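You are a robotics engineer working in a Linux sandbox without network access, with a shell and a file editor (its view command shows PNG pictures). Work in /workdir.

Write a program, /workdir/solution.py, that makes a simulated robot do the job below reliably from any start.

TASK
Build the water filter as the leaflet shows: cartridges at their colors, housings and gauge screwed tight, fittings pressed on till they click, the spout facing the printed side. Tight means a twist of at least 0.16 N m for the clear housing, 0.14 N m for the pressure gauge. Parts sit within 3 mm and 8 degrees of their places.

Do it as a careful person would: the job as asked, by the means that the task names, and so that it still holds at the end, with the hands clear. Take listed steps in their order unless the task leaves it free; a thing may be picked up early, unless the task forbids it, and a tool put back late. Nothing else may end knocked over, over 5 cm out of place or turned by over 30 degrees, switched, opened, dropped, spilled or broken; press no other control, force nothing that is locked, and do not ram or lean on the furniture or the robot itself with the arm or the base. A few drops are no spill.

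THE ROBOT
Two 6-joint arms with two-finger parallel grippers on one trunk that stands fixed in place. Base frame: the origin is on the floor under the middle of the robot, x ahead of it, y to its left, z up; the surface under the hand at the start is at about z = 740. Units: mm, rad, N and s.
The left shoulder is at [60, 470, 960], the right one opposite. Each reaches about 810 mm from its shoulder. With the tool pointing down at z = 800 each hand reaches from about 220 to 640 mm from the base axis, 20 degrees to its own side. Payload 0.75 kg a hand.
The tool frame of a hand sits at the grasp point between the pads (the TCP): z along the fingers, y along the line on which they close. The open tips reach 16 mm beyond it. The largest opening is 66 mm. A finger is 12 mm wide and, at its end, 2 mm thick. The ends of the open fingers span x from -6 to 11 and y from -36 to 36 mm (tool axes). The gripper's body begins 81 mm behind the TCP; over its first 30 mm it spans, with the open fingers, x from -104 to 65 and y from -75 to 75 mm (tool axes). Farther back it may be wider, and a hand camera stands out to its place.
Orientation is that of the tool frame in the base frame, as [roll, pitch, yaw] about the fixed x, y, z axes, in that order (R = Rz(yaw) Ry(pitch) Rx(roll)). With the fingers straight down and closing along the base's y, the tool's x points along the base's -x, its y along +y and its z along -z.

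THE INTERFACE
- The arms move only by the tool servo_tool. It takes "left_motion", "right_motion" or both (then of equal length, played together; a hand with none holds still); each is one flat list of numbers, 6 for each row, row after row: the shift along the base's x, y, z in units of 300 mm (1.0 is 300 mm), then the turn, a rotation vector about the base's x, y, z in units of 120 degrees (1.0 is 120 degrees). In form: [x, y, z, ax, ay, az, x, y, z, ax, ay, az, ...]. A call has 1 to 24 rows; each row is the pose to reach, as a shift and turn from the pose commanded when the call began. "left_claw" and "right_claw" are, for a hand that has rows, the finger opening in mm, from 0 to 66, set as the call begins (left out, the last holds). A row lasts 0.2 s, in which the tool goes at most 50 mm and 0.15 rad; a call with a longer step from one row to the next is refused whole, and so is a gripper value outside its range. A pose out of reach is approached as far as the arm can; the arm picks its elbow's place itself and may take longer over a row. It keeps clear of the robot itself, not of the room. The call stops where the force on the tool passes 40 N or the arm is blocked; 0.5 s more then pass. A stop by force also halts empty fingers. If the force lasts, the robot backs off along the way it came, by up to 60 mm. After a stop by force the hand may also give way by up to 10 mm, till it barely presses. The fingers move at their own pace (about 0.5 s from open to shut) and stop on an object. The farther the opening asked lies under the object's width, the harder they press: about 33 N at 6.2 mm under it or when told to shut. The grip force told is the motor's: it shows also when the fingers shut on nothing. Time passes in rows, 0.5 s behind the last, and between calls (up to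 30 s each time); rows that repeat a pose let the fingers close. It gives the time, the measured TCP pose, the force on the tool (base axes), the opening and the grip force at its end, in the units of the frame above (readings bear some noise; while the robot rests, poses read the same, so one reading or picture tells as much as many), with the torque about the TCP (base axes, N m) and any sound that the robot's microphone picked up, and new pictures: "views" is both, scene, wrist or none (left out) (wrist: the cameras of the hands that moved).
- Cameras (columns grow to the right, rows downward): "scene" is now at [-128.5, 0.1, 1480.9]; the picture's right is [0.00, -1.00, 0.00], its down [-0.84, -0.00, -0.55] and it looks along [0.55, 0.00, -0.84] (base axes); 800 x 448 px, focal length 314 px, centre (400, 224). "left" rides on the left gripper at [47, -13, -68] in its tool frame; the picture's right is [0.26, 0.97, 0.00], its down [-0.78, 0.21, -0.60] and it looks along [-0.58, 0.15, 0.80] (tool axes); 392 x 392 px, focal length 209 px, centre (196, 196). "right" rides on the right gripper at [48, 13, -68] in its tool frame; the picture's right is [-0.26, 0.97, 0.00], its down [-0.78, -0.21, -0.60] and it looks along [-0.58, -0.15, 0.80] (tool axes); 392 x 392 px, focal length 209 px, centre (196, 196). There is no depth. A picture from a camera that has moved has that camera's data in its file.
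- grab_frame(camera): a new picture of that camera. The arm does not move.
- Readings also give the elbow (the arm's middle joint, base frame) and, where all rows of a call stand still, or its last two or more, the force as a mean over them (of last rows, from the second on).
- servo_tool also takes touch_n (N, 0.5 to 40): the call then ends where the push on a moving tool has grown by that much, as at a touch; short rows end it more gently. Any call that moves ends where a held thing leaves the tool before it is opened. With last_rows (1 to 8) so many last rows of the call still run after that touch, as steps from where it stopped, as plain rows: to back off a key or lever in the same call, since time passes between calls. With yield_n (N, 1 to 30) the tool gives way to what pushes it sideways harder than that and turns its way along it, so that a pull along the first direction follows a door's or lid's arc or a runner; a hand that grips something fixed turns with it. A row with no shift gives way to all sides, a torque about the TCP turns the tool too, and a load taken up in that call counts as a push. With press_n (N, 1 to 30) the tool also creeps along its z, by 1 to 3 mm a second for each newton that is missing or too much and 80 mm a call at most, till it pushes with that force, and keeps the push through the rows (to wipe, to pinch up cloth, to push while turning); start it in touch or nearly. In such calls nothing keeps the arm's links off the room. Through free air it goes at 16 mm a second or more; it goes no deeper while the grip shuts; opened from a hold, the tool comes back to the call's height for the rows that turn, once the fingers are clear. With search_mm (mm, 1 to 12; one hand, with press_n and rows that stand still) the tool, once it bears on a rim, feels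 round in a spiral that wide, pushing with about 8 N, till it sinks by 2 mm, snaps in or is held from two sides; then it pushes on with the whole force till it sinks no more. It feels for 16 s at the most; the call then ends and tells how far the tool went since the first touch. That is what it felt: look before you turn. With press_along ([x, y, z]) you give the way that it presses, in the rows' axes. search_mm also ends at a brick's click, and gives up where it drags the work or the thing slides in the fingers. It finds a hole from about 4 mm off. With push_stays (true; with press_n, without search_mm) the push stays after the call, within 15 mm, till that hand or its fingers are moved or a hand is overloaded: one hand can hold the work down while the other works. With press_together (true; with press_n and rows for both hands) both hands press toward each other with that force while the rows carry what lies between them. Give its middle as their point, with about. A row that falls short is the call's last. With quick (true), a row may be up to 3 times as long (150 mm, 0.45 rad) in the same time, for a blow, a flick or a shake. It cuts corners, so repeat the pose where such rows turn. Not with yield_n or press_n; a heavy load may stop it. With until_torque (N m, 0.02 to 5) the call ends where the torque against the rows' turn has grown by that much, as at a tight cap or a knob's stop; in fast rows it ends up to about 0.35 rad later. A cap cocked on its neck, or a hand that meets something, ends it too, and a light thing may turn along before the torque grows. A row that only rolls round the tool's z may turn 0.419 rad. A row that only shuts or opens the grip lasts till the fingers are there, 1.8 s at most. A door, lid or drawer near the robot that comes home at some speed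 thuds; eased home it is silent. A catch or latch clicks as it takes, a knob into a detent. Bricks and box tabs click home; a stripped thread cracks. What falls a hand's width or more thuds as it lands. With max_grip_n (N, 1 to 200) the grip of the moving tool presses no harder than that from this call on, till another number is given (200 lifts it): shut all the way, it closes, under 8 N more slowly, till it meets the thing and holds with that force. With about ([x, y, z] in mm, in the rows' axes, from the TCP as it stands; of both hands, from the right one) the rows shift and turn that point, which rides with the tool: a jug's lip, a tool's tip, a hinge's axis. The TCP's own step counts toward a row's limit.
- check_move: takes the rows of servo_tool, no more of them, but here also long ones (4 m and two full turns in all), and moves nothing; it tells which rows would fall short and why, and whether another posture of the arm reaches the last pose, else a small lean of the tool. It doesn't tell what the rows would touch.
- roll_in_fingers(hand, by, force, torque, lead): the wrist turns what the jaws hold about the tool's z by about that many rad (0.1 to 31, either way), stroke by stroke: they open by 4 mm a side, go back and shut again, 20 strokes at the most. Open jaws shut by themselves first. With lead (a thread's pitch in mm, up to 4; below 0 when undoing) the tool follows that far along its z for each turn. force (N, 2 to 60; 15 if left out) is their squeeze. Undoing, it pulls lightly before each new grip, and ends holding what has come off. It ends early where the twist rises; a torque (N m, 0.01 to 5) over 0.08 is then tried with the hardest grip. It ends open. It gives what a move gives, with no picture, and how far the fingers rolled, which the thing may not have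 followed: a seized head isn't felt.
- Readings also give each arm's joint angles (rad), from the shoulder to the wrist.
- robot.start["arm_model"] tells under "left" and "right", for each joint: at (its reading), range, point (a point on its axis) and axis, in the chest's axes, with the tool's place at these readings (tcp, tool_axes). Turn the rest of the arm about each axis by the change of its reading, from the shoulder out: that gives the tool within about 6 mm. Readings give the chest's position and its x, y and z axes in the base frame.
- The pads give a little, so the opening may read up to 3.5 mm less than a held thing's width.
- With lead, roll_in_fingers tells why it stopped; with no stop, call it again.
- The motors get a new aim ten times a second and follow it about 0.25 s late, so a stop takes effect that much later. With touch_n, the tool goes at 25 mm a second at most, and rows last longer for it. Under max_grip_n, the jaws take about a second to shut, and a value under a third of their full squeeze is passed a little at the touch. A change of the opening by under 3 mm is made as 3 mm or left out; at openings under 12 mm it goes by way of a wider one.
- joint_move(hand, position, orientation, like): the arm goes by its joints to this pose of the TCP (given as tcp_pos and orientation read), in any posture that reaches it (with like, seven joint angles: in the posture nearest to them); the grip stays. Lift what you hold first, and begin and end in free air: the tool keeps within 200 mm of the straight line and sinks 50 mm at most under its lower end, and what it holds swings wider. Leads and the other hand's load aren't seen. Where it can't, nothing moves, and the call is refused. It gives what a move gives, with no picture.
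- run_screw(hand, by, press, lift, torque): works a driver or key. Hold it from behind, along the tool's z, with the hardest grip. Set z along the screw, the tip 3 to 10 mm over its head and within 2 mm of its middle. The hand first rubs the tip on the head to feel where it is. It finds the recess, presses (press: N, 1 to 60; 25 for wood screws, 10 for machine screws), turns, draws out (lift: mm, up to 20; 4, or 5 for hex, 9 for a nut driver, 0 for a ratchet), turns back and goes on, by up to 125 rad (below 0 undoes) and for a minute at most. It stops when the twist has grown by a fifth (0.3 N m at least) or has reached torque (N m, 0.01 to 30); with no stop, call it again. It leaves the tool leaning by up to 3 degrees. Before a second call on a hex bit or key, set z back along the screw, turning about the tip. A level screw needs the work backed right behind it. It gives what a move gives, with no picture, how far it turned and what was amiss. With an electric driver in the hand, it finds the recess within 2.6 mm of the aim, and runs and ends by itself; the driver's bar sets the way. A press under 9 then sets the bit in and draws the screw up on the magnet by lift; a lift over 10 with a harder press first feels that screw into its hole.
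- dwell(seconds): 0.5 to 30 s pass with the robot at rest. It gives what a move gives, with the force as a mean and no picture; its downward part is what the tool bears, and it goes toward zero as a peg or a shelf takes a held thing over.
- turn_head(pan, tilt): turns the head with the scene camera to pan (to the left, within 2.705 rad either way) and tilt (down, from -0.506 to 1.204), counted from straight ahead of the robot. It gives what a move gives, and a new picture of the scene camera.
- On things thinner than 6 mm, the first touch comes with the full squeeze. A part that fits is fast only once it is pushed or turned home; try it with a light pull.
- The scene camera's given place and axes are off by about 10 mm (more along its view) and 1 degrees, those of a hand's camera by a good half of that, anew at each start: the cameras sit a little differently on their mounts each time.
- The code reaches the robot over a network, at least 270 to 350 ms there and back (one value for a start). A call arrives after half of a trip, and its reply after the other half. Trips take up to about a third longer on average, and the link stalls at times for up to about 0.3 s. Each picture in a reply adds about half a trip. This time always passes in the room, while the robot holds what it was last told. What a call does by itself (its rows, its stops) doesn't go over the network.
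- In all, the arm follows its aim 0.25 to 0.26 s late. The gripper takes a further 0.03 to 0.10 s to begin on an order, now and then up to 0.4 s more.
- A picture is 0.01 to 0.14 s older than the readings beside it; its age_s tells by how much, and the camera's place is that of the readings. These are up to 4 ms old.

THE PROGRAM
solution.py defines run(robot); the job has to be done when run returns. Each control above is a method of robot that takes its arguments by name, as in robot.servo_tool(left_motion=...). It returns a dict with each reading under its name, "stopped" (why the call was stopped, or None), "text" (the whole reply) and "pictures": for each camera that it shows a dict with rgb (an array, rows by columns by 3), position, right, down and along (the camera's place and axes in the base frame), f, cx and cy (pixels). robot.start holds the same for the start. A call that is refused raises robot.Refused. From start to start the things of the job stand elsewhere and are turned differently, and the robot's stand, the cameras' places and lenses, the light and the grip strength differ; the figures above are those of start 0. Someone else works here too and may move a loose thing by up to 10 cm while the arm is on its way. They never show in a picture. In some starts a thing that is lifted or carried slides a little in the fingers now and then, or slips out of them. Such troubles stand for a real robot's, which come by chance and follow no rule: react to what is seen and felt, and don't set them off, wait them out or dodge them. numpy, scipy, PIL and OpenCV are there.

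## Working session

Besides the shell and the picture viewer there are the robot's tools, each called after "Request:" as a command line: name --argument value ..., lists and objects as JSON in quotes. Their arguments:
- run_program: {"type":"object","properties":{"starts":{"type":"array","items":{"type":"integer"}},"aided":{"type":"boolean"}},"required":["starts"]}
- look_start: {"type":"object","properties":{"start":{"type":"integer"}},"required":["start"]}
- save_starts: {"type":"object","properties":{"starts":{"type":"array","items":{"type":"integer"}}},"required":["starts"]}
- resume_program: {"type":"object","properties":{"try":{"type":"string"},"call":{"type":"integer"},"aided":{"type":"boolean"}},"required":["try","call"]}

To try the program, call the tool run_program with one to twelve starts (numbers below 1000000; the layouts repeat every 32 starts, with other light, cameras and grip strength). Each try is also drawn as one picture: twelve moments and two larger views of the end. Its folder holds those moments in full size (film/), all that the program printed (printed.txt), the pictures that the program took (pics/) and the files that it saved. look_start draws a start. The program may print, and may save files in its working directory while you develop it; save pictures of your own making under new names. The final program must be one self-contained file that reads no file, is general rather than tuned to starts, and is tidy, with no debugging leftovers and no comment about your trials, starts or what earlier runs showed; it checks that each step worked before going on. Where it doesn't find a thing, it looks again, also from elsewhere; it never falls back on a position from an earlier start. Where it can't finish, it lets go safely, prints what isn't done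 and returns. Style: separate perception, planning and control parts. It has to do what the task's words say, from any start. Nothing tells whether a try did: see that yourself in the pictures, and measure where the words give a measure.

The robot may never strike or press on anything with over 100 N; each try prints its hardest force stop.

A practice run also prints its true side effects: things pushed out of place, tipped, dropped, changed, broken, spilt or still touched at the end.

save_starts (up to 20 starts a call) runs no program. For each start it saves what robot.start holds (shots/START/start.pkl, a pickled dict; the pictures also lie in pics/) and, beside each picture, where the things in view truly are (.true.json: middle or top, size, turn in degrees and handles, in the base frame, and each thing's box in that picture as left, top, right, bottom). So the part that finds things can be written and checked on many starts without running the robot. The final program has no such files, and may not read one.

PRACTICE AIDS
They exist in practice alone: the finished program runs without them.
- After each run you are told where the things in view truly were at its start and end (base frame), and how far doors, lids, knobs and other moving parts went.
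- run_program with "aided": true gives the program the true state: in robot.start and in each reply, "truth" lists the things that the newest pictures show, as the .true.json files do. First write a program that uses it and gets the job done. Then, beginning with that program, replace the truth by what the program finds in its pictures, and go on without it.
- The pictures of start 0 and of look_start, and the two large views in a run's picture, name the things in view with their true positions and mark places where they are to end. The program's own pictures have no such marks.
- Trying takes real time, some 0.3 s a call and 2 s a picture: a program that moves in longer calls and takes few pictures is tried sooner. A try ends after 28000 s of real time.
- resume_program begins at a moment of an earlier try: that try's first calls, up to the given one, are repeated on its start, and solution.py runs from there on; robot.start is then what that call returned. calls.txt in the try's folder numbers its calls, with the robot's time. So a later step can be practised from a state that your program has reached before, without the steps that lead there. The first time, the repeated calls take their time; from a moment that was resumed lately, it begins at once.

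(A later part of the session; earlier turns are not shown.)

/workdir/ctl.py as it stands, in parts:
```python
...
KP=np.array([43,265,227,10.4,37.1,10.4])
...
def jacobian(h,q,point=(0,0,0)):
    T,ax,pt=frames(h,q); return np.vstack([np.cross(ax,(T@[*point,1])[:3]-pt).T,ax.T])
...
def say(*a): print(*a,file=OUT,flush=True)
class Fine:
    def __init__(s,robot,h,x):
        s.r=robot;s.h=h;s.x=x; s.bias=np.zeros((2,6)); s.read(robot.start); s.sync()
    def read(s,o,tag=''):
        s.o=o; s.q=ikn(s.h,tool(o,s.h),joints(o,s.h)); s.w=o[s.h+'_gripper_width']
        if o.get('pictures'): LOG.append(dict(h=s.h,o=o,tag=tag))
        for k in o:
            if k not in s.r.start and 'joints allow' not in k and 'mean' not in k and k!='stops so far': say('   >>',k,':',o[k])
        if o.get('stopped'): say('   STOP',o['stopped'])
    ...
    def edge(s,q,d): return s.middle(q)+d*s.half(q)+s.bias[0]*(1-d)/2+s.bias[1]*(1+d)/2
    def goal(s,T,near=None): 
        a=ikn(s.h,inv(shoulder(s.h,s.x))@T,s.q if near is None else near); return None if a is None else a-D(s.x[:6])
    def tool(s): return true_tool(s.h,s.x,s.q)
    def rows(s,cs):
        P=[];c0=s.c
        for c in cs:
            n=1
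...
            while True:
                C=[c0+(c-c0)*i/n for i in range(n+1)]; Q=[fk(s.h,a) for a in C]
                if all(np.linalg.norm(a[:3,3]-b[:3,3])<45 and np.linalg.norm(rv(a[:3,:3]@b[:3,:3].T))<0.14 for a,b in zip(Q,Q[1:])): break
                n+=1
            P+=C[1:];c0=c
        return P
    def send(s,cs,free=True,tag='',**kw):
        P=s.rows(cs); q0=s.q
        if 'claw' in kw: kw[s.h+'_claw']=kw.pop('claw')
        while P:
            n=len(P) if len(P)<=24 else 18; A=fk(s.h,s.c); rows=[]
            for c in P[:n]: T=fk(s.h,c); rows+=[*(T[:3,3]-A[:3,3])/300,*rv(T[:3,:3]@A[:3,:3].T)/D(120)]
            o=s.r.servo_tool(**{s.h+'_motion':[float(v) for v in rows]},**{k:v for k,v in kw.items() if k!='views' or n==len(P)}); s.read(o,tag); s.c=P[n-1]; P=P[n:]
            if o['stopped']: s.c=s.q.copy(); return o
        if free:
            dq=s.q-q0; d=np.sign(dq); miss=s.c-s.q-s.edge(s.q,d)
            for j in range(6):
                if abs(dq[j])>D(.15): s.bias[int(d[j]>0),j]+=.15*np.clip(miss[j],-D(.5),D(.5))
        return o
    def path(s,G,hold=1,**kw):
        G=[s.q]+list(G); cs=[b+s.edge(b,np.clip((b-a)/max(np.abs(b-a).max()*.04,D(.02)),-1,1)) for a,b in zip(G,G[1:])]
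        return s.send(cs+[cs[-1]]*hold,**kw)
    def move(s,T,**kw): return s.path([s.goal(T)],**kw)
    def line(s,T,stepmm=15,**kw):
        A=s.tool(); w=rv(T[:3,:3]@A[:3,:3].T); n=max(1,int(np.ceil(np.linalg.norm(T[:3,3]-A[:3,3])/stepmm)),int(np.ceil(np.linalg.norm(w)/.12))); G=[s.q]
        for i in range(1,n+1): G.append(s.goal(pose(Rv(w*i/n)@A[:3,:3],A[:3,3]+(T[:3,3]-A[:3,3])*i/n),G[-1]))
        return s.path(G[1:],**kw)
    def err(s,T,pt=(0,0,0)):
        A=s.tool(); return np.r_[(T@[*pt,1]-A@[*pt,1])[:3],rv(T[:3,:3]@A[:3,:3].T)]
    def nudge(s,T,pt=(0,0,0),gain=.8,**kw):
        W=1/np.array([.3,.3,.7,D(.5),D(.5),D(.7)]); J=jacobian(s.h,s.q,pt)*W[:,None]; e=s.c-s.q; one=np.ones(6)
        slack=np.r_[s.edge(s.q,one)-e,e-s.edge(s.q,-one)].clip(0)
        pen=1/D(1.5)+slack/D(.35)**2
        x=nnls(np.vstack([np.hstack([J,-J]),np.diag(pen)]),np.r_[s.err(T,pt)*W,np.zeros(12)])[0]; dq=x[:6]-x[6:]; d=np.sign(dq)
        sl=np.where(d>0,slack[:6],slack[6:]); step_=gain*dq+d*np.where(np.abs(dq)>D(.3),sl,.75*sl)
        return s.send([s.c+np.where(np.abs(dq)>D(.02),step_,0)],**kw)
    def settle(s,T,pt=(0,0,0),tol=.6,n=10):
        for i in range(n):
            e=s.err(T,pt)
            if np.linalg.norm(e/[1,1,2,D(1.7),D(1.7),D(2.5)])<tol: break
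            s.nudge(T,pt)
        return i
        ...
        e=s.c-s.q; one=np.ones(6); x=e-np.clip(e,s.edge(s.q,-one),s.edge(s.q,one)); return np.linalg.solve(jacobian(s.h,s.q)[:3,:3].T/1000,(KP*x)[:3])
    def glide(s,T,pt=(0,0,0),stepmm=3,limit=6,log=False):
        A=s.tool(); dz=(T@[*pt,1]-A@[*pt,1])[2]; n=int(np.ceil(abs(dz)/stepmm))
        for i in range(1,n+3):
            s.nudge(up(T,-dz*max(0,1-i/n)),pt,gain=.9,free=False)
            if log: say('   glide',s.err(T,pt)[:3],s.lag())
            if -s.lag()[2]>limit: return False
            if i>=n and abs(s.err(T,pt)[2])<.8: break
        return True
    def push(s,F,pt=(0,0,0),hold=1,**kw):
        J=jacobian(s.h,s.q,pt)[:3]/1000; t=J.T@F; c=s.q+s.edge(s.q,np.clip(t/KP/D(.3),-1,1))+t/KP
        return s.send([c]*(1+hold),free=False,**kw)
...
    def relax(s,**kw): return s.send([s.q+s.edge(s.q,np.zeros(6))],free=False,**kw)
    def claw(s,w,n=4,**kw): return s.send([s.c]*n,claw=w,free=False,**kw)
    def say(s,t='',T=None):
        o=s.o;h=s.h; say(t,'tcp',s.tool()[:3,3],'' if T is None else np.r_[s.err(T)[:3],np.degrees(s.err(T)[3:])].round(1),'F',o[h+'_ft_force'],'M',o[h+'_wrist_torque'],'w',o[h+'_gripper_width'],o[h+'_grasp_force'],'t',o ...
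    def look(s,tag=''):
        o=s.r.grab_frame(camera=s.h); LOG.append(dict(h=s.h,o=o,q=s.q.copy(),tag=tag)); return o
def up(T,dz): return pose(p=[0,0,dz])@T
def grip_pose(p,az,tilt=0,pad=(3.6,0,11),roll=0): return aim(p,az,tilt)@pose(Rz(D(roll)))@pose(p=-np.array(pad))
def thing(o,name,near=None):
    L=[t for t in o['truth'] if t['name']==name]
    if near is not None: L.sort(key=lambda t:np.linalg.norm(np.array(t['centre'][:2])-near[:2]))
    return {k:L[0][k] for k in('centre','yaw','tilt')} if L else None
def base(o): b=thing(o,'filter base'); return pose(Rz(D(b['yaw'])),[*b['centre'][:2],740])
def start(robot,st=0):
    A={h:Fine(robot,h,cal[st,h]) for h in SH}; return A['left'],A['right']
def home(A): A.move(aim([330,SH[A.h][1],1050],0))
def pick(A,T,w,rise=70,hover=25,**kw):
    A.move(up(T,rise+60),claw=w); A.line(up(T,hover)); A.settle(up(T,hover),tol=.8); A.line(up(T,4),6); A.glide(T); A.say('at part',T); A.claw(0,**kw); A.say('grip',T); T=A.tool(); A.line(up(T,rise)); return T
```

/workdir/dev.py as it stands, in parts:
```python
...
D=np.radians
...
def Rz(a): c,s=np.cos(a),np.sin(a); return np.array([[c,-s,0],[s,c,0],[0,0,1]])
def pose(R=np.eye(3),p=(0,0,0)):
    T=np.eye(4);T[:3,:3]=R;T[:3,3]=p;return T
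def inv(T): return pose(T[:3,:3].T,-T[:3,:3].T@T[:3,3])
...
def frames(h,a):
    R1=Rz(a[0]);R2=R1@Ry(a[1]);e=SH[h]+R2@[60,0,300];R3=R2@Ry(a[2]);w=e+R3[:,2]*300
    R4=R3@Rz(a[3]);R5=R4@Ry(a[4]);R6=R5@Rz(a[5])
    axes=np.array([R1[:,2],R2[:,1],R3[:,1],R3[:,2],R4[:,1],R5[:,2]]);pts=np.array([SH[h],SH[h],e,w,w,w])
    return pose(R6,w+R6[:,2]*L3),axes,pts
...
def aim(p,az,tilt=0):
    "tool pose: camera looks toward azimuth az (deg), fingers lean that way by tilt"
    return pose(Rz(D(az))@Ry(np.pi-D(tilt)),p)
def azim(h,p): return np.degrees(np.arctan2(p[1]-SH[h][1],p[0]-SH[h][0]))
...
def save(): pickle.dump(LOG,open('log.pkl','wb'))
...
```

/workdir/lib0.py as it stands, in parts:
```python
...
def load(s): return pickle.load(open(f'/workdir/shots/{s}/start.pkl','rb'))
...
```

Request:
resume_program --try "014_start0" --call 84 --aided true

```text
start 0: the program ran to its end; ended at 432 s after 33 calls; force stops 1, the hardest at 40 N; side effects: none; picture: runs/015_start0/film.png
truly, at the start (base frame, mm): filter base middle [432.0, 57.0, 775.0], turned -90.0 degrees; rubber seal middle [306.0, 459.0, 744.0], turned -147.0 degrees; white cartridge middle [601.0, 367.0, 785.0], turned 104.0 degrees; blue centering cap middle [289.0, 189.0, 748.0], turned -48.0 degrees; rubber seal middle [408.0, 413.0, 744.0], turned 44.0 degrees; black cartridge middle [635.0, 476.0, 785.0], turned 85.0 degrees; blue centering cap middle [351.0, 335.0, 748.0], turned -115.0 degrees; rubber seal middle [271.0, 365.0, 744.0], turned 120.0 degrees; orange cartridge middle [609.0, 170.0, 785.0], turned -153.0 degrees; blue centering cap middle [513.0, 328.0, 748.0], turned 21.0 degrees; inlet elbow middle [235.0, 102.0, 749.0], turned -106.0 degrees;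 red port cap middle [288.0, 48.0, 749.0], turned -126.0 degrees; green flow knob middle [309.0, -224.0, 751.0], turned -172.0 degrees; pressure gauge middle [396.0, -260.0, 756.0], turned 146.0 degrees; clear housing middle [599.0, -63.0, 768.0], turned 103.0 degrees; clear housing middle [666.0, -195.0, 768.0], turned -10.0 degrees
truly, at the end (base frame, mm): filter base middle [393.0, -41.0, 775.0], turned -87.0 degrees; rubber seal middle [306.0, 459.0, 744.0], turned -147.0 degrees; white cartridge middle [601.0, 367.0, 785.0], turned 104.0 degrees; blue centering cap middle [289.0, 189.0, 748.0], turned -48.0 degrees; rubber seal middle [408.0, 413.0, 744.0], turned 44.0 degrees; black cartridge middle [635.0, 476.0, 785.0], turned 85.0 degrees; blue centering cap middle [351.0, 335.0, 748.0], turned -115.0 degrees; rubber seal middle [271.0, 365.0, 744.0], turned 120.0 degrees; orange cartridge middle [609.0, 170.0, 785.0], turned -153.0 degrees; blue centering cap middle [513.0, 328.0, 748.0], turned 21.0 degrees; inlet elbow middle [235.0, 102.0, 749.0], turned -106.0 degrees; red port cap middle [349.0, -43.0, 777.0], turned -129.0 degrees; green flow knob middle [352.0, -105.0, 777.0], turned -163.0 degrees; pressure gauge middle [346.0, 19.0, 786.0], turned -12.0 degrees; clear housing middle [599.0, -63.0, 768.0], turned 103.0 degrees; clear housing middle [666.0, -195.0, 768.0], turned -10.0 degrees
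```

```bash
cd /workdir && cat runs/015_start0/t.txt
```

```text
at part tcp [ 398.76 -257.54  774.42] [ 0.3 -0.5 -0.4 -0.   0.1  0.1] F [-9.5, -7.4, 3.4] M [0.02, 0.13, 0.0] w 58.4 0.0 t 145.0
grip tcp [ 399.77 -257.15  773.92] [-0.7 -0.9  0.1 -0.   0.1 -0. ] F [-10.4, -6.4, 2.4] M [0.1, -0.26, 0.05] w 38.3 32.7 t 146.9
hover tcp [354.94  26.51 816.26] [ 0.  -0.  -3.3  0.  -0.  -0.1] F [-1.7, -4.0, -7.1] M [0.31, -0.12, 0.01] w 38.3 33.2 t 158.4
{'centre': [352.0, 22.0, 799.0], 'yaw': 174.0, 'tilt': 0} [352.92  22.22 779.  ]
   glide [  0.62   0.47 -14.93] [ 1.03  1.7  -0.51]
   glide [  0.62   0.37 -14.53] [ 2.61  4.3  -1.29]
   glide [  0.32  -0.53 -15.25] [ 2.57  4.1  -2.42]
   glide [ -0.71  -1.01 -14.21] [ 8.33 13.58 -8.49]
contact tcp [355.68  27.49 812.13] [-0.7 -1.   0.8 -0.4  0.3  0.1] F [-10.4, -16.8, 3.5] M [-0.22, 0.18, 0.0] w 38.3 33.0 t 163.3
{'centre': [353.0, 24.0, 795.0], 'yaw': 174.0, 'tilt': 1}
push tcp [355.78  26.49 811.21] [-0.8 -0.   1.7 -0.3  0.3  0.1] F [2.8, 3.8, 8.4] M [-0.07, 0.16, -0.01] w 38.3 32.5 t 164.5
   >> fingers rolled : 2.67
   >> strokes : 5
   STOP the arm has no room for the strokes
roll tcp [350.63  18.12 803.62] [  4.3   8.4   9.3   1.1   0.1 173.2] F [11.2, 19.1, 3.8] M [-0.4, 0.03, 0.04] w 38.6 12.5 t 194.6
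{'centre': [352.0, 22.0, 786.0], 'yaw': 24.0, 'tilt': 0} 175.24977325648476
clock: 194.6
left_tcp_pos: [330.7, 469.1, 1062.4]
left_orientation: [3.091, 0.0, 3.127]
left_ft_force: [1.6, 0.2, -1.1]
left_wrist_torque: [0.04, -0.01, -0.01]
left_gripper_width: 40.6
left_grasp_force: 0.0
left_joint angles: [0.04, -0.291, 0.0, 1.869, -0.051, 1.566, 0.024]
left_elbow: [31.1, 471.0, 1264.1]
right_tcp_pos: [355.1, 13.8, 804.0]
right_orientation: [3.135, 0.054, 1.112]
right_ft_force: [11.2, 19.1, 3.8]
right_wrist_torque: [-0.4, 0.03, 0.04]
right_gripper_width: 38.6
right_grasp_force: 12.5
right_joint angles: [1.026, 1.002, 0.0, 0.798, -0.01, 1.395, 3.058]
right_elbow: [206.8, -226.0, 1071.0]
chest position: [-0.2, -0.1, 960.0]
chest axes: [[1.0, 0.0, 0.0001], [0.0, 1.0, 0.0001], [-0.0001, -0.0001, 1.0]]
head pan, tilt: [0.002, 0.99]
stops so far: 1, the hardest at 40 N
fingers rolled: 2.67
strokes: 5
stopped: the arm has no room for the strokes
   >> fingers rolled : 0.0
   >> strokes : 0
   STOP the force on the tool changed by as much as was asked; the commanded pose is now the measured one
roll tcp [351.2   15.85 810.86] [  3.8  10.6   2.1   2.2   0.6 173.7] F [-0.6, 0.4, 0.1] M [0.21, -0.24, 0.04] w 65.3 0.1 t 224.6
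{'centre': [352.0, 21.0, 786.0], 'yaw': 24.0, 'tilt': 0} 175.393023716537
   >> fingers rolled : 0.052
   >> strokes : 3
   STOP the arm has no room for the strokes
roll tcp [348.92  14.77 808.72] [  6.1  11.7   4.2   3.1   0.8 173.7] F [-9.6, -11.2, 0.1] M [0.32, -0.08, -0.01] w 38.3 15.8 t 255.2
{'centre': [352.0, 21.0, 786.0], 'yaw': 21.0, 'tilt': 0} 175.32602683387378
   >> fingers rolled : 0.052
   >> strokes : 3
   STOP the arm has no room for the strokes
roll tcp [348.15  12.57 804.8 ] [  6.8  13.9   8.1   4.8   0.  174.4] F [5.1, 10.0, 1.8] M [-0.48, -0.18, 0.08] w 38.6 13.1 t 282.4
{'centre': [352.0, 21.0, 786.0], 'yaw': 20.0, 'tilt': 0} 175.35149031887352
   >> fingers rolled : 0.052
   >> strokes : 3
   STOP the arm has no room for the strokes
roll tcp [350.65  10.44 803.57] [  4.3  16.    9.4   4.8  -1.3 156.9] F [13.1, 18.8, 1.4] M [-0.14, 0.16, 0.04] w 38.6 13.0 t 312.2
{'centre': [351.0, 21.0, 786.0], 'yaw': 17.0, 'tilt': 0} 157.17286016069068
   >> fingers rolled : 0.052
   >> strokes : 3
   STOP the arm has no room for the strokes
roll tcp [345.89  10.05 796.05] [  9.1  16.4  16.9   6.9  -1.5 175.4] F [2.5, 7.7, 0.1] M [-0.15, 0.08, 0.09] w 38.0 15.8 t 340.5
{'centre': [352.0, 21.0, 786.0], 'yaw': 17.0, 'tilt': 0} 175.3205423045196
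   >> fingers rolled : 0.367
   >> strokes : 3
   STOP the arm has no room for the strokes
roll tcp [345.2   12.81 785.13] [  9.8  13.7  27.8   7.3  -2.5 161.9] F [-9.8, -13.0, 0.9] M [0.27, -0.05, 0.05] w 35.0 12.4 t 394.7
{'centre': [348.0, 20.0, 786.0], 'yaw': 15.0, 'tilt': 0} 161.64499201598508
   >> fingers rolled : 0.401
   >> strokes : 3
   STOP the arm has no room for the strokes
roll tcp [342.39  11.65 784.69] [ 12.6  14.8  28.2   8.2  -2.1 166.6] F [-0.8, -1.3, -0.2] M [0.02, 0.13, 0.05] w 35.0 12.3 t 424.8
{'centre': [345.0, 19.0, 786.0], 'yaw': -12.0, 'tilt': 0} 166.36313550168956
{'centre': [346.0, 19.0, 786.0], 'yaw': -12.0, 'tilt': 0}
```

```bash
cd /workdir
python3 - <<'EOF'
s=open('ctl.py').read()
s=s.replace("""        for c in cs:
            n=1
""","""        for c in cs:
            n=1
            if np.abs(c-c0)[:5].max()<1e-9: n=max(1,int(np.ceil(abs(c-c0)[5]/.4))); P+=[c0+(c-c0)*i/n for i in range(1,n+1)]; c0=c; continue
""")
s=s.replace("""    def relax(""","""    def hold(s,T,F,pt=(0,0,0),**kw):
        g=s.goal(T); t=jacobian(s.h,g,pt)[:3].T/1000@F; return s.send([g+s.edge(g,np.clip(t/KP/D(.3),-1,1))+t/KP],free=False,**kw)
    def roll(s,a,stepr=.3,**kw):
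        n=int(np.ceil(abs(a)/stepr)); return s.send([s.c+np.r_[np.zeros(5),a*i/n] for i in range(1,n+1)],free=False,**kw)
    def relax(""")
open('ctl.py','w').write(s)
EOF
cat > solution.py <<'EOF'
import sys; sys.path.insert(0,'/workdir')
from ctl import *
def run(robot):
    L,R=start(robot); B=base(R.o); A=R; name='pressure gauge'
    t=thing(A.o,name); P=pose(p=[*t['centre'][:2],740]); p=P[:3,3]+[0,0,28]; T=pick(A,grip_pose(p,azim(A.h,p),0,pad=(0,0,0),roll=-90),58); G=inv(T)@P
    A.look(name); q=(B@[-62,-44,39,1])[:3]; P2=pose(Rz(D(azim(A.h,q)-azim(A.h,p))),q); T=P2@inv(G)
    A.move(up(T,60)); A.line(up(T,8)); A.settle(up(T,3)); A.look(name+' hover'); A.say('hover',T); say(thing(A.o,name),q)
    A.glide(up(T,-15),stepmm=2); A.say('contact',T); say(thing(A.o,name))
    T0=aim(q,azim(A.h,q))
    for k in range(4):
        for i in range(8):
            z=A.tool()[2,3]; a=A.c[5]; T=pose(p=[0,0,z-q[2]])@T0; g=A.goal(T); A.hold(T@pose(Rz(a-g[5])),[0,0,-3]); A.c[5]; A.roll(D(30))
            t=thing(A.o,name); say(k,i,(A.tool()[:3,3]-q).round(1),'q6 %.0f lag %.2f'%(np.degrees(A.q[5]),np.degrees(A.c-A.q)[5]),A.o['right_wrist_torque'][2],A.o['right_ft_force'],A.w,t['centre'][2],t['yaw'],t['tilt'],thing(A.o,'filter base')['yaw'])
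        A.relax(); A.claw(50); A.roll(-D(240)); T=T0@pose(p=[0,0,-18]); T=T@pose(Rz(A.q[5]-A.goal(T)[5])); A.settle(T); A.claw(0)
    A.relax(); A.claw(50); A.line(up(A.tool(),60),views='wrist'); say(thing(A.o,name)); home(A)
    save()
EOF
```

```text
(no output)
```

Request:
resume_program --try "014_start0" --call 84 --aided true

```text
start 0: the program ran to its end; ended at 305 s after 120 calls; force stops 0; side effects: none; picture: runs/016_start0/film.png
truly, at the start (base frame, mm): filter base middle [432.0, 57.0, 775.0], turned -90.0 degrees; rubber seal middle [306.0, 459.0, 744.0], turned -147.0 degrees; white cartridge middle [601.0, 367.0, 785.0], turned 104.0 degrees; blue centering cap middle [289.0, 189.0, 748.0], turned -48.0 degrees; rubber seal middle [408.0, 413.0, 744.0], turned 44.0 degrees; black cartridge middle [635.0, 476.0, 785.0], turned 85.0 degrees; blue centering cap middle [351.0, 335.0, 748.0], turned -115.0 degrees; rubber seal middle [271.0, 365.0, 744.0], turned 120.0 degrees; orange cartridge middle [609.0, 170.0, 785.0], turned -153.0 degrees; blue centering cap middle [513.0, 328.0, 748.0], turned 21.0 degrees; inlet elbow middle [235.0, 102.0, 749.0], turned -106.0 degrees; red port cap middle [288.0, 48.0, 749.0], turned -126.0 degrees; green flow knob middle [309.0, -224.0, 751.0], turned -172.0 degrees; pressure gauge middle [396.0, -260.0, 756.0], turned 146.0 degrees; clear housing middle [599.0, -63.0, 768.0], turned 103.0 degrees; clear housing middle [666.0, -195.0, 768.0], turned -10.0 degrees
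truly, at the end (base frame, mm): filter base middle [398.0, -38.0, 775.0], turned -89.0 degrees; rubber seal middle [306.0, 459.0, 744.0], turned -147.0 degrees; white cartridge middle [601.0, 367.0, 785.0], turned 104.0 degrees; blue centering cap middle [289.0, 189.0, 748.0], turned -48.0 degrees; rubber seal middle [408.0, 413.0, 744.0], turned 44.0 degrees; black cartridge middle [635.0, 476.0, 785.0], turned 85.0 degrees; blue centering cap middle [351.0, 335.0, 748.0], turned -115.0 degrees; rubber seal middle [271.0, 365.0, 744.0], turned 120.0 degrees; orange cartridge middle [609.0, 170.0, 785.0], turned -153.0 degrees; blue centering cap middle [513.0, 328.0, 748.0], turned 21.0 degrees; inlet elbow middle [235.0, 102.0, 749.0], turned -106.0 degrees; red port cap middle [354.0, -39.0, 777.0], turned -131.0 degrees; green flow knob middle [355.0, -101.0, 777.0], turned -166.0 degrees; pressure gauge middle [353.0, 23.0, 783.0], turned -63.0 degrees; clear housing middle [599.0, -63.0, 768.0], turned 103.0 degrees; clear housing middle [666.0, -195.0, 768.0], turned -10.0 degrees
```

```bash
cd /workdir; cat runs/016_start0/t.txt
```

```text
at part tcp [ 395.75 -260.52  768.51] [ 0.3  0.5 -0.5 -0.1 -0.1 -0. ] F [1.9, 1.8, 5.4] M [-0.24, 0.19, 0.03] w 58.4 0.0 t 145.8
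grip tcp [ 395.82 -261.12  767.49] [ 0.2  1.1  0.5  0.  -0.1 -0. ] F [-4.5, -3.4, 4.7] M [0.22, -0.28, -0.01] w 38.3 33.2 t 147.7
hover tcp [353.28  21.32 810.31] [-0.  -0.2 -3.8 -0.3  0.3 -0.2] F [-12.4, -20.9, 0.5] M [0.3, -0.05, -0.05] w 38.3 32.5 t 166.4
{'centre': [353.0, 22.0, 799.0], 'yaw': 174.0, 'tilt': 0} [352.92  22.22 779.  ]
contact tcp [353.27  21.42 810.3 ] [ 0.  -0.3 -3.8 -0.3  0.4 -0.2] F [-7.0, -9.4, 1.1] M [-0.07, 0.02, -0.02] w 38.3 33.3 t 168.1
{'centre': [353.0, 22.0, 799.0], 'yaw': 174.0, 'tilt': 0}
0 0 [-1.8 -2.1 26.6] q6 -58 lag 0.51 0.04 [-6.2, -11.2, 2.1] 38.3 794.0 144.0 1 -89.0
0 1 [-0.8 -1.7 23.5] q6 -28 lag 0.59 -0.03 [0.4, 0.6, 2.7] 38.3 791.0 114.0 1 -89.0
0 2 [-0.9 -2.  20.1] q6 2 lag 0.59 0.04 [1.3, 1.1, 4.1] 38.3 788.0 84.0 1 -89.0
0 3 [-1.5 -1.5 18.9] q6 31 lag 0.88 0.04 [-4.6, -7.1, 6.6] 38.3 787.0 55.0 0 -89.0
0 4 [-1.6 -1.3 18.6] q6 62 lag 0.64 0.07 [-13.9, -24.2, 4.9] 38.3 787.0 24.0 0 -89.0
0 5 [-1.5 -1.3 18.3] q6 92 lag 0.54 -0.04 [9.5, 16.5, 12.5] 38.3 786.0 -6.0 0 -89.0
0 6 [-1.4 -1.1 18.3] q6 122 lag 0.53 0.03 [-4.8, -8.8, 4.8] 38.3 786.0 -35.0 0 -89.0
0 7 [-1.  -0.8 18. ] q6 152 lag 0.66 0.01 [7.9, 14.8, 11.4] 38.3 786.0 -65.0 0 -89.0
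1 0 [-0.9 -0.4 18.2] q6 -59 lag 0.72 0.07 [-12.1, -20.5, 3.3] 38.6 786.0 -95.0 0 -89.0
1 1 [-0.8 -0.5 18. ] q6 -29 lag 0.59 0.08 [0.9, 1.6, 6.6] 38.6 786.0 -125.0 0 -89.0
1 2 [-0.7 -0.6 17.9] q6 1 lag 0.49 0.06 [3.9, 6.5, 9.2] 38.6 786.0 -155.0 0 -89.0
1 3 [-0.6 -0.6 17.8] q6 31 lag 0.64 0.03 [-9.1, -15.9, 4.7] 38.6 786.0 175.0 0 -89.0
1 4 [-0.6 -0.7 17.5] q6 61 lag 0.85 0.09 [-9.8, -16.3, 4.0] 38.6 786.0 145.0 0 -89.0
1 5 [-0.6 -0.9 17.2] q6 91 lag 0.35 0.09 [3.5, 4.5, 13.7] 38.6 785.0 115.0 0 -89.0
1 6 [-0.7 -1.1 17. ] q6 121 lag 0.70 0.04 [10.2, 16.0, 11.0] 38.6 785.0 85.0 0 -89.0
1 7 [-0.9 -1.  17. ] q6 151 lag 0.61 0.0 [-9.1, -14.0, 4.2] 38.6 785.0 55.0 0 -89.0
2 0 [-0.5 -0.8 18.1] q6 -59 lag 0.64 0.06 [3.4, 7.3, 9.5] 38.3 785.0 26.0 0 -89.0
2 1 [-0.8 -0.7 18.1] q6 -29 lag 0.36 0.02 [-9.9, -17.7, 5.1] 38.3 785.0 -5.0 0 -89.0
2 2 [-1.1 -0.8 17.8] q6 1 lag 0.60 0.06 [-7.1, -15.6, 6.3] 38.3 785.0 -34.0 0 -89.0
2 3 [-1.3 -0.6 17.6] q6 31 lag 0.48 0.06 [-6.1, -10.5, 6.7] 38.3 785.0 -65.0 0 -89.0
2 4 [-1.3 -0.3 17.4] q6 61 lag 0.52 0.07 [-4.3, -7.5, 6.7] 38.3 785.0 -95.0 0 -89.0
2 5 [-1.2 -0.3 17.4] q6 91 lag 0.50 0.01 [-4.1, -7.5, 6.7] 38.3 784.0 -125.0 0 -89.0
2 6 [-1.1 -0.3 17.3] q6 121 lag 0.43 -0.01 [2.5, 5.3, 7.5] 38.3 784.0 -155.0 0 -89.0
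2 7 [-0.9 -0.2 17.2] q6 151 lag 0.72 0.02 [-5.9, -8.5, 5.0] 38.3 784.0 176.0 0 -89.0
3 0 [-0.1 -0.7 18.3] q6 -59 lag 0.57 0.05 [-12.3, -21.6, 4.2] 38.3 784.0 146.0 0 -89.0
3 1 [-0.3 -0.7 18.1] q6 -29 lag 0.59 0.03 [-13.8, -22.6, 5.0] 38.3 784.0 116.0 0 -89.0
3 2 [-0.7 -0.6 17.9] q6 1 lag 0.76 0.06 [8.6, 15.8, 10.6] 38.3 784.0 86.0 0 -89.0
3 3 [-0.9 -0.3 17.8] q6 31 lag 0.76 0.05 [5.1, 7.1, 9.8] 38.3 784.0 56.0 0 -89.0
3 4 [-1.  -0.  17.7] q6 61 lag 0.66 0.07 [3.3, 5.8, 7.9] 38.3 784.0 26.0 0 -89.0
3 5 [-1.   0.3 17.8] q6 91 lag 0.68 0.05 [-13.1, -21.2, 3.7] 38.3 783.0 -4.0 0 -89.0
3 6 [-0.8  0.3 17.6] q6 121 lag 0.59 0.06 [-6.4, -9.3, 5.1] 38.3 783.0 -34.0 0 -89.0
3 7 [-0.6  0.3 17.4] q6 151 lag 0.79 0.0 [2.4, 3.1, 7.7] 38.3 783.0 -64.0 0 -89.0
{'centre': [353.0, 23.0, 783.0], 'yaw': -63.0, 'tilt': 0}
```

```bash
cd /workdir && tail -1 runs/016_start0/calls.txt; cat > solution.py <<'EOF'
import sys; sys.path.insert(0,'/workdir')
from ctl import *
def run(robot):
    L,R=start(robot); B=base(R.o); A=R; name='pressure gauge'
    q=(B@[-62,-44,39,1])[:3]; T0=aim(q,azim(A.h,q)); T=up(T0,17)@pose(Rz(D(-150)))
    A.move(up(T,80),claw=52); A.line(up(T,25)); A.settle(up(T,25)); A.line(T,6); A.settle(T); A.claw(0)
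    for k in range(2):
        for i in range(15):
            A.roll(D(20))
            t=thing(A.o,name); say(k,i,(A.tool()[:3,3]-q).round(1),'q6 %.0f lag %.2f'%(np.degrees(A.q[5]),np.degrees(A.c-A.q)[5]),A.o['right_wrist_torque'][2],A.w,t['centre'][2],t['yaw'],t['tilt'],thing(A.o,'filter base')['yaw'])
        A.relax(); A.claw(50); A.roll(-D(300)); A.settle(T); A.claw(0)
    A.relax(); A.claw(50); A.line(up(A.tool(),60),views='wrist'); say(thing(A.o,name)); home(A)
    save()
EOF
```

```text
204 305.0 s servo_tool
```

Request:
resume_program --try "016_start0" --call 204 --aided true

```text
start 0: the program ran to its end; ended at 429 s after 82 calls; force stops 3, the hardest at 54 N; side effects: none; picture: runs/017_start0/film.png
truly, at the start (base frame, mm): filter base middle [432.0, 57.0, 775.0], turned -90.0 degrees; rubber seal middle [306.0, 459.0, 744.0], turned -147.0 degrees; white cartridge middle [601.0, 367.0, 785.0], turned 104.0 degrees; blue centering cap middle [289.0, 189.0, 748.0], turned -48.0 degrees; rubber seal middle [408.0, 413.0, 744.0], turned 44.0 degrees; black cartridge middle [635.0, 476.0, 785.0], turned 85.0 degrees; blue centering cap middle [351.0, 335.0, 748.0], turned -115.0 degrees; rubber seal middle [271.0, 365.0, 744.0], turned 120.0 degrees; orange cartridge middle [609.0, 170.0, 785.0], turned -153.0 degrees; blue centering cap middle [513.0, 328.0, 748.0], turned 21.0 degrees; inlet elbow middle [235.0, 102.0, 749.0], turned -106.0 degrees; red port cap middle [288.0, 48.0, 749.0], turned -126.0 degrees; green flow knob middle [309.0, -224.0, 751.0], turned -172.0 degrees; pressure gauge middle [396.0, -260.0, 756.0], turned 146.0 degrees; clear housing middle [599.0, -63.0, 768.0], turned 103.0 degrees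; clear housing middle [666.0, -195.0, 768.0], turned -10.0 degrees
truly, at the end (base frame, mm): filter base middle [395.0, -43.0, 775.0], turned -89.0 degrees; rubber seal middle [306.0, 459.0, 744.0], turned -147.0 degrees; white cartridge middle [601.0, 367.0, 785.0], turned 104.0 degrees; blue centering cap middle [289.0, 189.0, 748.0], turned -48.0 degrees; rubber seal middle [408.0, 413.0, 744.0], turned 44.0 degrees; black cartridge middle [635.0, 476.0, 785.0], turned 85.0 degrees; blue centering cap middle [351.0, 335.0, 748.0], turned -115.0 degrees; rubber seal middle [271.0, 365.0, 744.0], turned 120.0 degrees; orange cartridge middle [609.0, 170.0, 785.0], turned -153.0 degrees; blue centering cap middle [513.0, 328.0, 748.0], turned 21.0 degrees; inlet elbow middle [235.0, 102.0, 749.0], turned -106.0 degrees; red port cap middle [351.0, -44.0, 777.0], turned -131.0 degrees; green flow knob middle [352.0, -106.0, 777.0], turned -165.0 degrees; pressure gauge middle [349.0, 18.0, 782.0], turned 88.0 degrees; clear housing middle [599.0, -63.0, 768.0], turned 103.0 degrees; clear housing middle [666.0, -195.0, 768.0], turned -10.0 degrees
```

```bash
cd /workdir; cat runs/017_start0/t.txt
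```

```text
0 0 [ 0.5 -0.7 17.8] q6 -128 lag 0.41 0.02 38.3 783.0 -83.0 0 -89.0
0 1 [ 0.5 -0.9 17.8] q6 -108 lag 0.40 0.05 38.3 783.0 -103.0 0 -89.0
0 2 [ 0.3 -1.2 17.6] q6 -88 lag 0.51 0.05 38.3 783.0 -123.0 0 -89.0
0 3 [-0.1 -1.6 18.1] q6 -68 lag 0.20 0.04 38.3 784.0 -143.0 0 -89.0
0 4 [-0.5 -1.7 18.1] q6 -48 lag 0.68 0.1 38.3 784.0 -162.0 0 -89.0
0 5 [-0.5 -1.7 18. ] q6 -28 lag 0.83 0.04 38.3 784.0 178.0 0 -89.0
0 6 [-1.  -1.7 18.2] q6 -8 lag 0.59 0.09 38.3 784.0 158.0 0 -89.0
0 7 [-0.6 -1.3 18.3] q6 12 lag 0.38 0.11 38.3 783.0 137.0 0 -89.0
0 8 [-0.6 -1.  19.4] q6 32 lag 0.64 0.03 38.3 785.0 118.0 1 -89.0
0 9 [-0.1 -0.8 19.6] q6 52 lag 1.02 0.18 38.3 785.0 98.0 1 -89.0
0 10 [-0.6 -0.  19.8] q6 70 lag 2.76 0.63 38.6 785.0 83.0 1 -90.0
0 11 [-3.1  3.2 20.2] q6 90 lag 2.22 0.56 37.3 784.0 83.0 0 -90.0
0 12 [-6.5  5.2 20.2] q6 112 lag 0.64 0.26 33.3 784.0 83.0 1 -90.0
   >> stopped in row 2 (right hand) : the held thing left the tool; the commanded pose is now the measured one
   STOP stopped in row 2 (right hand): the held thing left the tool; the commanded pose is now the measured one
0 13 [-9.8 10.4 23.3] q6 132 lag 0.00 -0.03 0.0 782.0 88.0 0 -88.0
0 14 [-9.3 10.8 23.3] q6 152 lag -0.12 0.04 0.0 782.0 88.0 0 -88.0
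   >> stopped in row 1 (right hand) : the force on the tool passed its limit at 40 N (the readings are from after the stop); the commanded pose is now the measured one
   STOP stopped in row 1 (right hand): the force on the tool passed its limit at 40 N (the readings are from after the stop); the commanded pose is now the measured one
   >> stopped in row 1 (right hand) : the force on the tool passed its limit at 40 N (the readings are from after the stop); the commanded pose is now the measured one
   STOP stopped in row 1 (right hand): the force on the tool passed its limit at 40 N (the readings are from after the stop); the commanded pose is now the measured one
   >> stopped in row 1 (right hand) : the force on the tool passed its limit at 54 N (the readings are from after the stop); the commanded pose is now the measured one
   STOP stopped in row 1 (right hand): the force on the tool passed its limit at 54 N (the readings are from after the stop); the commanded pose is now the measured one
1 0 [ 6.  -3.8 37.7] q6 -127 lag 0.22 0.01 23.8 782.0 88.0 0 -89.0
1 1 [ 5.9 -2.3 41.6] q6 -107 lag -0.14 0.02 23.8 782.0 88.0 0 -89.0
1 2 [ 6.  -2.1 42.8] q6 -87 lag 0.09 -0.01 23.8 782.0 88.0 0 -89.0
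1 3 [ 5.8 -2.1 42.3] q6 -67 lag -0.12 0.0 23.8 782.0 88.0 0 -89.0
1 4 [ 5.5 -2.4 41.8] q6 -47 lag -0.10 -0.01 23.8 782.0 88.0 0 -89.0
1 5 [ 5.5 -2.3 41.7] q6 -27 lag -0.14 0.04 23.8 782.0 88.0 0 -89.0
1 6 [ 4.2 -1.7 42.2] q6 -7 lag 0.02 0.05 23.8 782.0 88.0 0 -89.0
1 7 [ 4.7 -1.4 41.4] q6 13 lag 0.29 0.02 23.8 782.0 88.0 0 -89.0
1 8 [ 5.3 -1.2 40.1] q6 32 lag 0.76 0.02 23.8 782.0 88.0 0 -89.0
1 9 [ 4.6 -1.5 39.6] q6 52 lag 0.84 0.03 23.8 782.0 88.0 0 -89.0
1 10 [ 5.7 -2.5 35.3] q6 72 lag 1.02 0.0 23.8 782.0 88.0 0 -89.0
1 11 [ 9.1 -4.1 35.3] q6 92 lag 1.16 0.06 23.8 782.0 88.0 0 -89.0
1 12 [10.5 -5.3 35.4] q6 112 lag 1.33 0.07 23.8 782.0 88.0 0 -89.0
1 13 [10.8 -6.1 35.4] q6 131 lag 1.55 0.1 23.8 782.0 88.0 0 -89.0
1 14 [ 7.6 -4.4 35.5] q6 152 lag 1.24 0.09 23.8 782.0 88.0 0 -89.0
{'centre': [349.0, 18.0, 782.0], 'yaw': 88.0, 'tilt': 0}
```

```bash
cd /workdir
cat parts_ba.py | head -70; python3 -c "
import json
for t in json.load(open('shots/0/pics/000_scene.true.json'))['things'][-3:]: print(t)"
```

```text
from dev import *
from fit import *
from ba2 import adjust,lathe
from fing import finger_model,cut
import io,contextlib
COL['steel']=(170,160,140)
cal=pickle.load(open('cal.pkl','rb'))
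FP={'zt': 16.39, 'xa0': 8.54, 'xb0': -1.31, 'ia0': 0.05, 'ib0': -0.01, 'oa0': 1.79, 'ob0': 2.0, 'xa1': 13.0, 'xb1': -9.33, 'ia1': 2.0, 'ib1': 2.22, 'oa1': 11.0, 'ob1': 11.0, 'xa2': 18.66, 'xb2': -18.28, 'ia2': 4.0, 'ib2': 4.6, 'oa2': 21.99, 'ob2': 19.0}
def fmask(w):
    S=finger_model(FP,w)+cut(w)
    for s in S: s.col='mask'
    return S
def moved(S,T): return [Solid(xf(T,s.V),s.col,s.edge) for s in S]
def at(p): return pose(Rz(D(p.get('yaw',0)/2))@Ry(D(p.get('pit',0)/2))@Rx(D(p.get('rol',0)/2)),[p['x'],p['y'],p.get('z',0)])
LY=pose(Ry(np.pi/2))
def rod(a,b,r,col):
    a=np.array(a,float);b=np.array(b,float);L=np.linalg.norm(b-a);z=(b-a)/L;x=np.cross([0,1,0],z)
    return moved([cyl(0,0,0,L,r,col,n=16)],pose(np.c_[x,[0,1,0],z],a))[0]
def spout(p):
    t=np.linspace(0,np.pi,9); P=[(0,0,p['h'])]+[(p['R']-p['R']*np.cos(a),0,p['L']+p['R']*np.sin(a)) for a in t]+[(2*p['R'],0,p['L']-p['e'])]
    return moved([lathe(0,0,[(0,p['r']),(p['h']-1.5,p['r']),(p['h'],p['r']-1.5)],'steel')]+[rod(a,b,p['t'],'steel') for a,b in zip(P,P[1:])],at(p)@LY@pose(Rz(np.pi/2)))
M=dict(
seal=(lambda p:moved([lathe(0,0,[(0,p['r']-.7),(1,p['r']),(p['h']-1,p['r']),(p['h'],p['r']-.7)],'black')],at(p)),dict(x=408,y=413,r=14.7,h=9)),
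cap=(lambda p:moved([lathe(0,0,[(0,p['r']),(p['h']-1,p['r']),(p['h'],p['r']-1)],'blue'),cyl(0,0,p['h'],17,11,'blue')],at(p)),dict(x=351,y=335,r=23.5,h=9)),
white=(lambda p:moved([lathe(0,0,[(0,p['r']),(p['h']-1,p['r']),(p['h'],p['r']-1)],'white'),cyl(0,0,p['h'],p['h']+.05,p['hr'],'dark')],at(p)),dict(x=601,y=367,r=19.5,h=90,hr=6.5)),
red=(lambda p:moved([lathe(0,0,[(0,p['r']),(p['h']-1.5,p['r']),(p['h'],p['r']-1.5)],'red')],at(p)),dict(x=288,y=48,r=10,h=19)),
green=(lambda p:moved([lathe(0,0,[(0,p['r']),(p['h']-1.5,p['r']),(p['h'],p['r']-1.5)],'green')],at(p)),dict(x=309,y=-224,r=16,h=22)),
gauge=(lambda p:moved([lathe(0,0,[(p['h0'],p['r']),(p['h']-1,p['r']),(p['h'],p['r']-1)],'black'),cyl(0,0,p['h'],p['h']+.05,p['hr'],'white')],at(p)),dict(x=396,y=-260,r=20,h0=16,h=32,hr=18)),
elbow=(lambda p:moved([lathe(0,0,[(0,p['r']-.7),(1,p['r']),(p['h']-1,p['r']),(p['h'],p['r']-.7)],'grey'),rod((0,0,p['bz']),(p['bl'],0,p['bz']),p['br'],'grey'),rod((p['bl'],0,p['bz']),(p['tl'],0,p['bz']),p['tr'],'blue')],at(p)@LY@pose(Rz(-np.pi/2),[0,0,-15])),dict(x=235,y=94,z=10.5,yaw=2*164,pit=0,rol=0,r=10.5,h=30,bz=21,bl=23,br=7,tl=27.5,tr=5.5)),
housing=(lambda p:moved([cyl(0,0,0,p['a'],p['r'],'white'),lathe(0,0,[(p['b'],p['r2']),(p['h']-1.5,p['r2']),(p['h'],p['r2']-1.5)],'white')],at(p)@LY@pose(p=[0,0,-65])),dict(x=574,y=-377,z=28.5,yaw=2*-120,pit=0,r=28.5,r2=28.5,a=18,b=108,h=131)),
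spout=(spout,dict(x=473,y=-331,z=16,yaw=2*-160,pit=10,rol=0,r=16,h=28,R=24,L=112,e=12,t=4.5)),
)
if __name__=='__main__':
    import sys
    L=pickle.load(open('runs/006_start0/log.pkl','rb')); ims=[]
    for n in sys.argv[1:]:
        model,p=M[n]; V=[]
        for l in L:
            if l['tag']==n:
                h=l['h']; C=cam_of(h,cal[0,h]); T=inv(seen_tool(h,cal[0,h],l['o'])@C)@pose(p=[p['x'],p['y'],740])
                V.append(dict(run='r',h=h,pic=l['o']['pictures'][h],T=T,T0=T,oth=[(s,inv(C)) for s in fmask(66)]))
        c=(p['x'],p['y']); p={**p,'x':0,'y':0}
        if n in('spout','housing','elbow'):
            for v in []:
                o=outline(v['pic'],model(p),v['T'],v['oth']); ims.append(draw(v['pic'],[dict(o=o,good=np.ones(len(o['k']),bool))],1))
        with contextlib.redirect_stdout(io.StringIO()):
            for Ls,its,sg in((14,6,.01),(8,4,.01),(4,3,.2),(2.5,3,.3)): p=adjust(V,model,p,its,(Ls,),False,[sg,sg,sg,1e-4,1e-4,1e-4],psig=1.)
        print(n,c,p,[round(float(v['f']['score']),2) for v in V])
        if n in('spout','housing','elbow'): ims+=[draw(v['pic'],[v['f']],1) for v in V[:2]+V[-2:]]
    if ims: sheet([i[100:] for i in ims],4)
{'name': 'pressure gauge', 'centre': [396.0, -260.0, 756.0], 'size': [40.0, 40.0, 32.0], 'yaw': 146.0, 'tilt': 0, 'foot_top_z': [740.0, 772.0], 'box': [483, 201, 499, 216]}
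{'name': 'clear housing', 'centre': [599.0, -63.0, 768.0], 'size': [57.0, 57.0, 131.0], 'yaw': 103.0, 'tilt': 90, 'foot_top_z': [740.0, 797.0], 'box': [396, 142, 441, 167]}
{'name': 'clear housing', 'centre': [666.0, -195.0, 768.0], 'size': [57.0, 57.0, 131.0], 'yaw': -10.0, 'tilt': 90, 'foot_top_z': [740.0, 797.0], 'box': [450, 141, 465, 161]}
```

View /workdir/runs/017_start0/film.png

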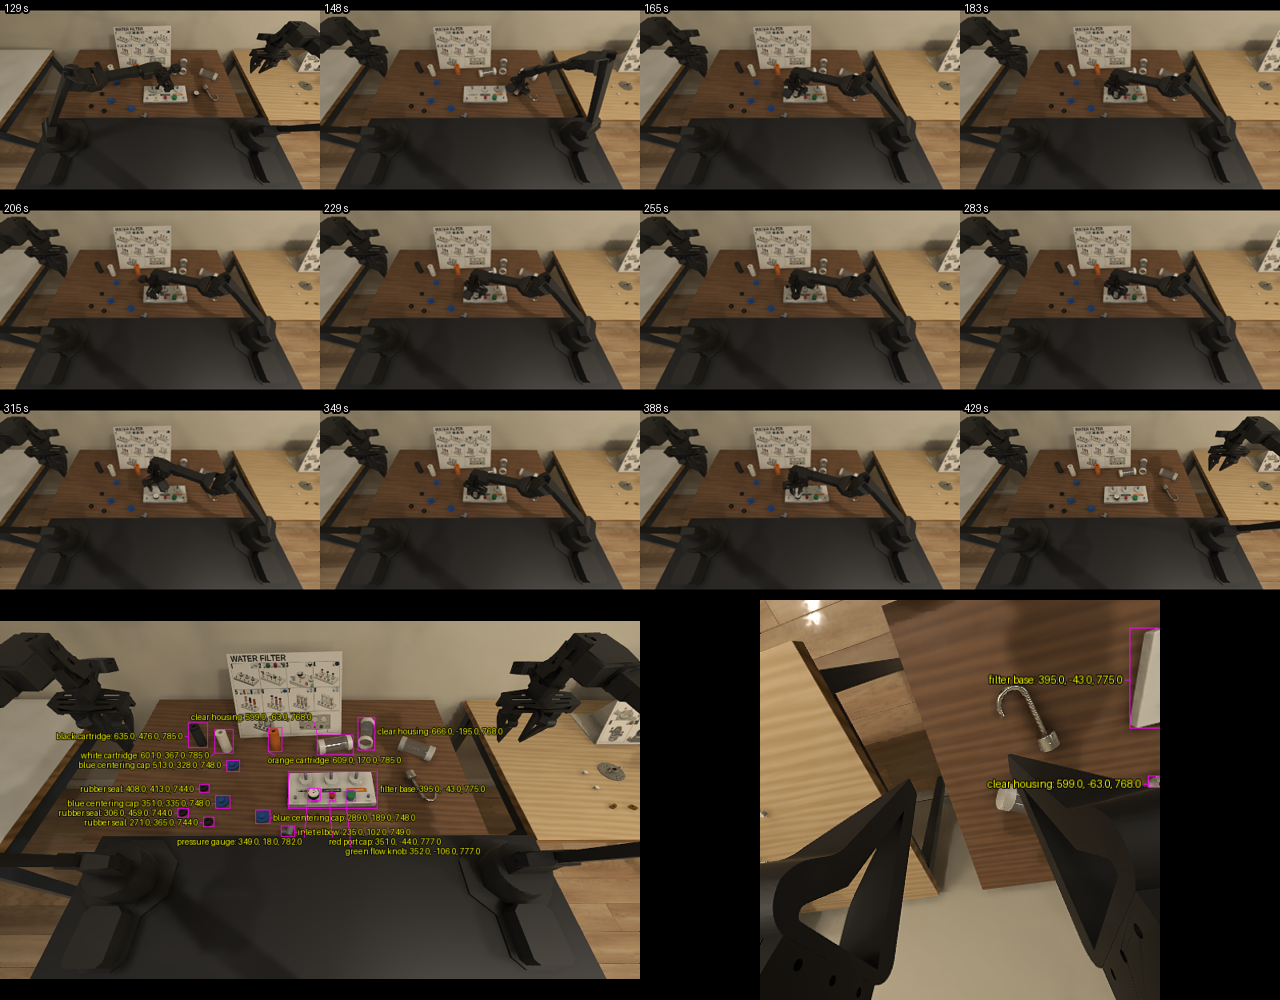

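```bash
cd /workdir && python3 - <<'EOF'
s=open('ctl.py').read()
a=s.index("    def glide("); b=s.index("    def push(")
s=s[:a]+'''    def bearing(s):
        T,ax,pt=frames(s.h,s.q); F=np.array(s.o[s.h+'_ft_force']); return -ax[1]@np.cross(pt[3]-pt[1],F)/np.hypot(*(T[:2,3]-pt[1,:2]))
    def glide(s,T,pt=(0,0,0),stepmm=3,limit=4,log=False):
        stall=0
        for i in range(40):
            z=s.err(T,pt)[2]
            if z>-.6: return True
            s.nudge(up(T,max(0,-z-stepmm)),pt,gain=.9,free=False); e=s.err(T,pt); stall=stall+1 if e[2]-z<.3*min(stepmm,-z) else 0
            if log: say('   glide',e[:3],'%.1f'%(s.bearing()-s.drag))
            if stall and s.bearing()-s.drag>limit: return False
        return False
'''+s[b:]
s=s.replace("s.bias=np.zeros((2,6));","s.bias=np.zeros((2,6)); s.drag=5.;")
s=s.replace("""            for j in range(6):
                if abs(dq""","""            if dq[1]>D(1): s.drag+=.3*(s.bearing()-s.drag)
            for j in range(6):
                if abs(dq""")
open('ctl.py','w').write(s)
EOF
cat > solution.py <<'EOF'
import sys; sys.path.insert(0,'/workdir')
from ctl import *
def run(robot):
    L,R=start(robot); B=base(R.o); A=L
    jobs=[('rubber seal',(306,459),4.5,-88,40,0),('rubber seal',(408,413),4.5,0,40,25),('rubber seal',(271,365),4.5,88,40,42),
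      ('white cartridge',(601,367),75,-88,49,15),('black cartridge',(635,476),75,0,49,30),('orange cartridge',(609,170),75,88,49,45),
      ('blue centering cap',(289,189),13,-88,139,10),('blue centering cap',(351,335),13,0,139,30),('blue centering cap',(513,328),13,88,139,45)]
    for name,near,zg,xb,zs,tilt in jobs:
        t=thing(A.o,name,near); P=pose(p=[*t['centre'][:2],740]); p=P[:3,3]+[0,0,zg]; say('==',name,xb)
        T=pick(A,grip_pose(p,azim(A.h,p),tilt,pad=(3.6,0,12) if zg<20 else (2,0,5)),60 if zg>20 else 45,rise=60 if zg<20 else 120); G=inv(T)@P
        A.line(up(A.tool(),max(0,940-A.tool()[2,3])),30)
        q=(B@[xb,28,zs,1])[:3]; P2=pose(Rz(D(azim(A.h,q)-azim(A.h,p))),q); T=P2@inv(G); top=70 if zs<100 else zs+10
        H=up(T,top-zs+4); A.move(up(H,max(20,940-H[2,3]))); A.line(up(H,6)); A.settle(H,pt=G[:3,3]); A.look(name+' hover'); A.say('hover',H); say(thing(A.o,name,q),q)
        ok=A.glide(up(H,-12),pt=G[:3,3],stepmm=2.5,log=True)
        if ok: A.line(up(T,3),5,free=False); A.glide(up(T,-3),pt=G[:3,3])
        A.say('contact %s'%ok,T); say(thing(A.o,name,q))
        A.relax(); A.claw(A.w+12); A.line(up(A.tool(),50),views='wrist',tag=name+' done'); say(thing(A.o,name,q)); A.line(up(A.tool(),max(0,960-A.tool()[2,3])),30)
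    home(A); save()
EOF
```

```text
(no output)
```

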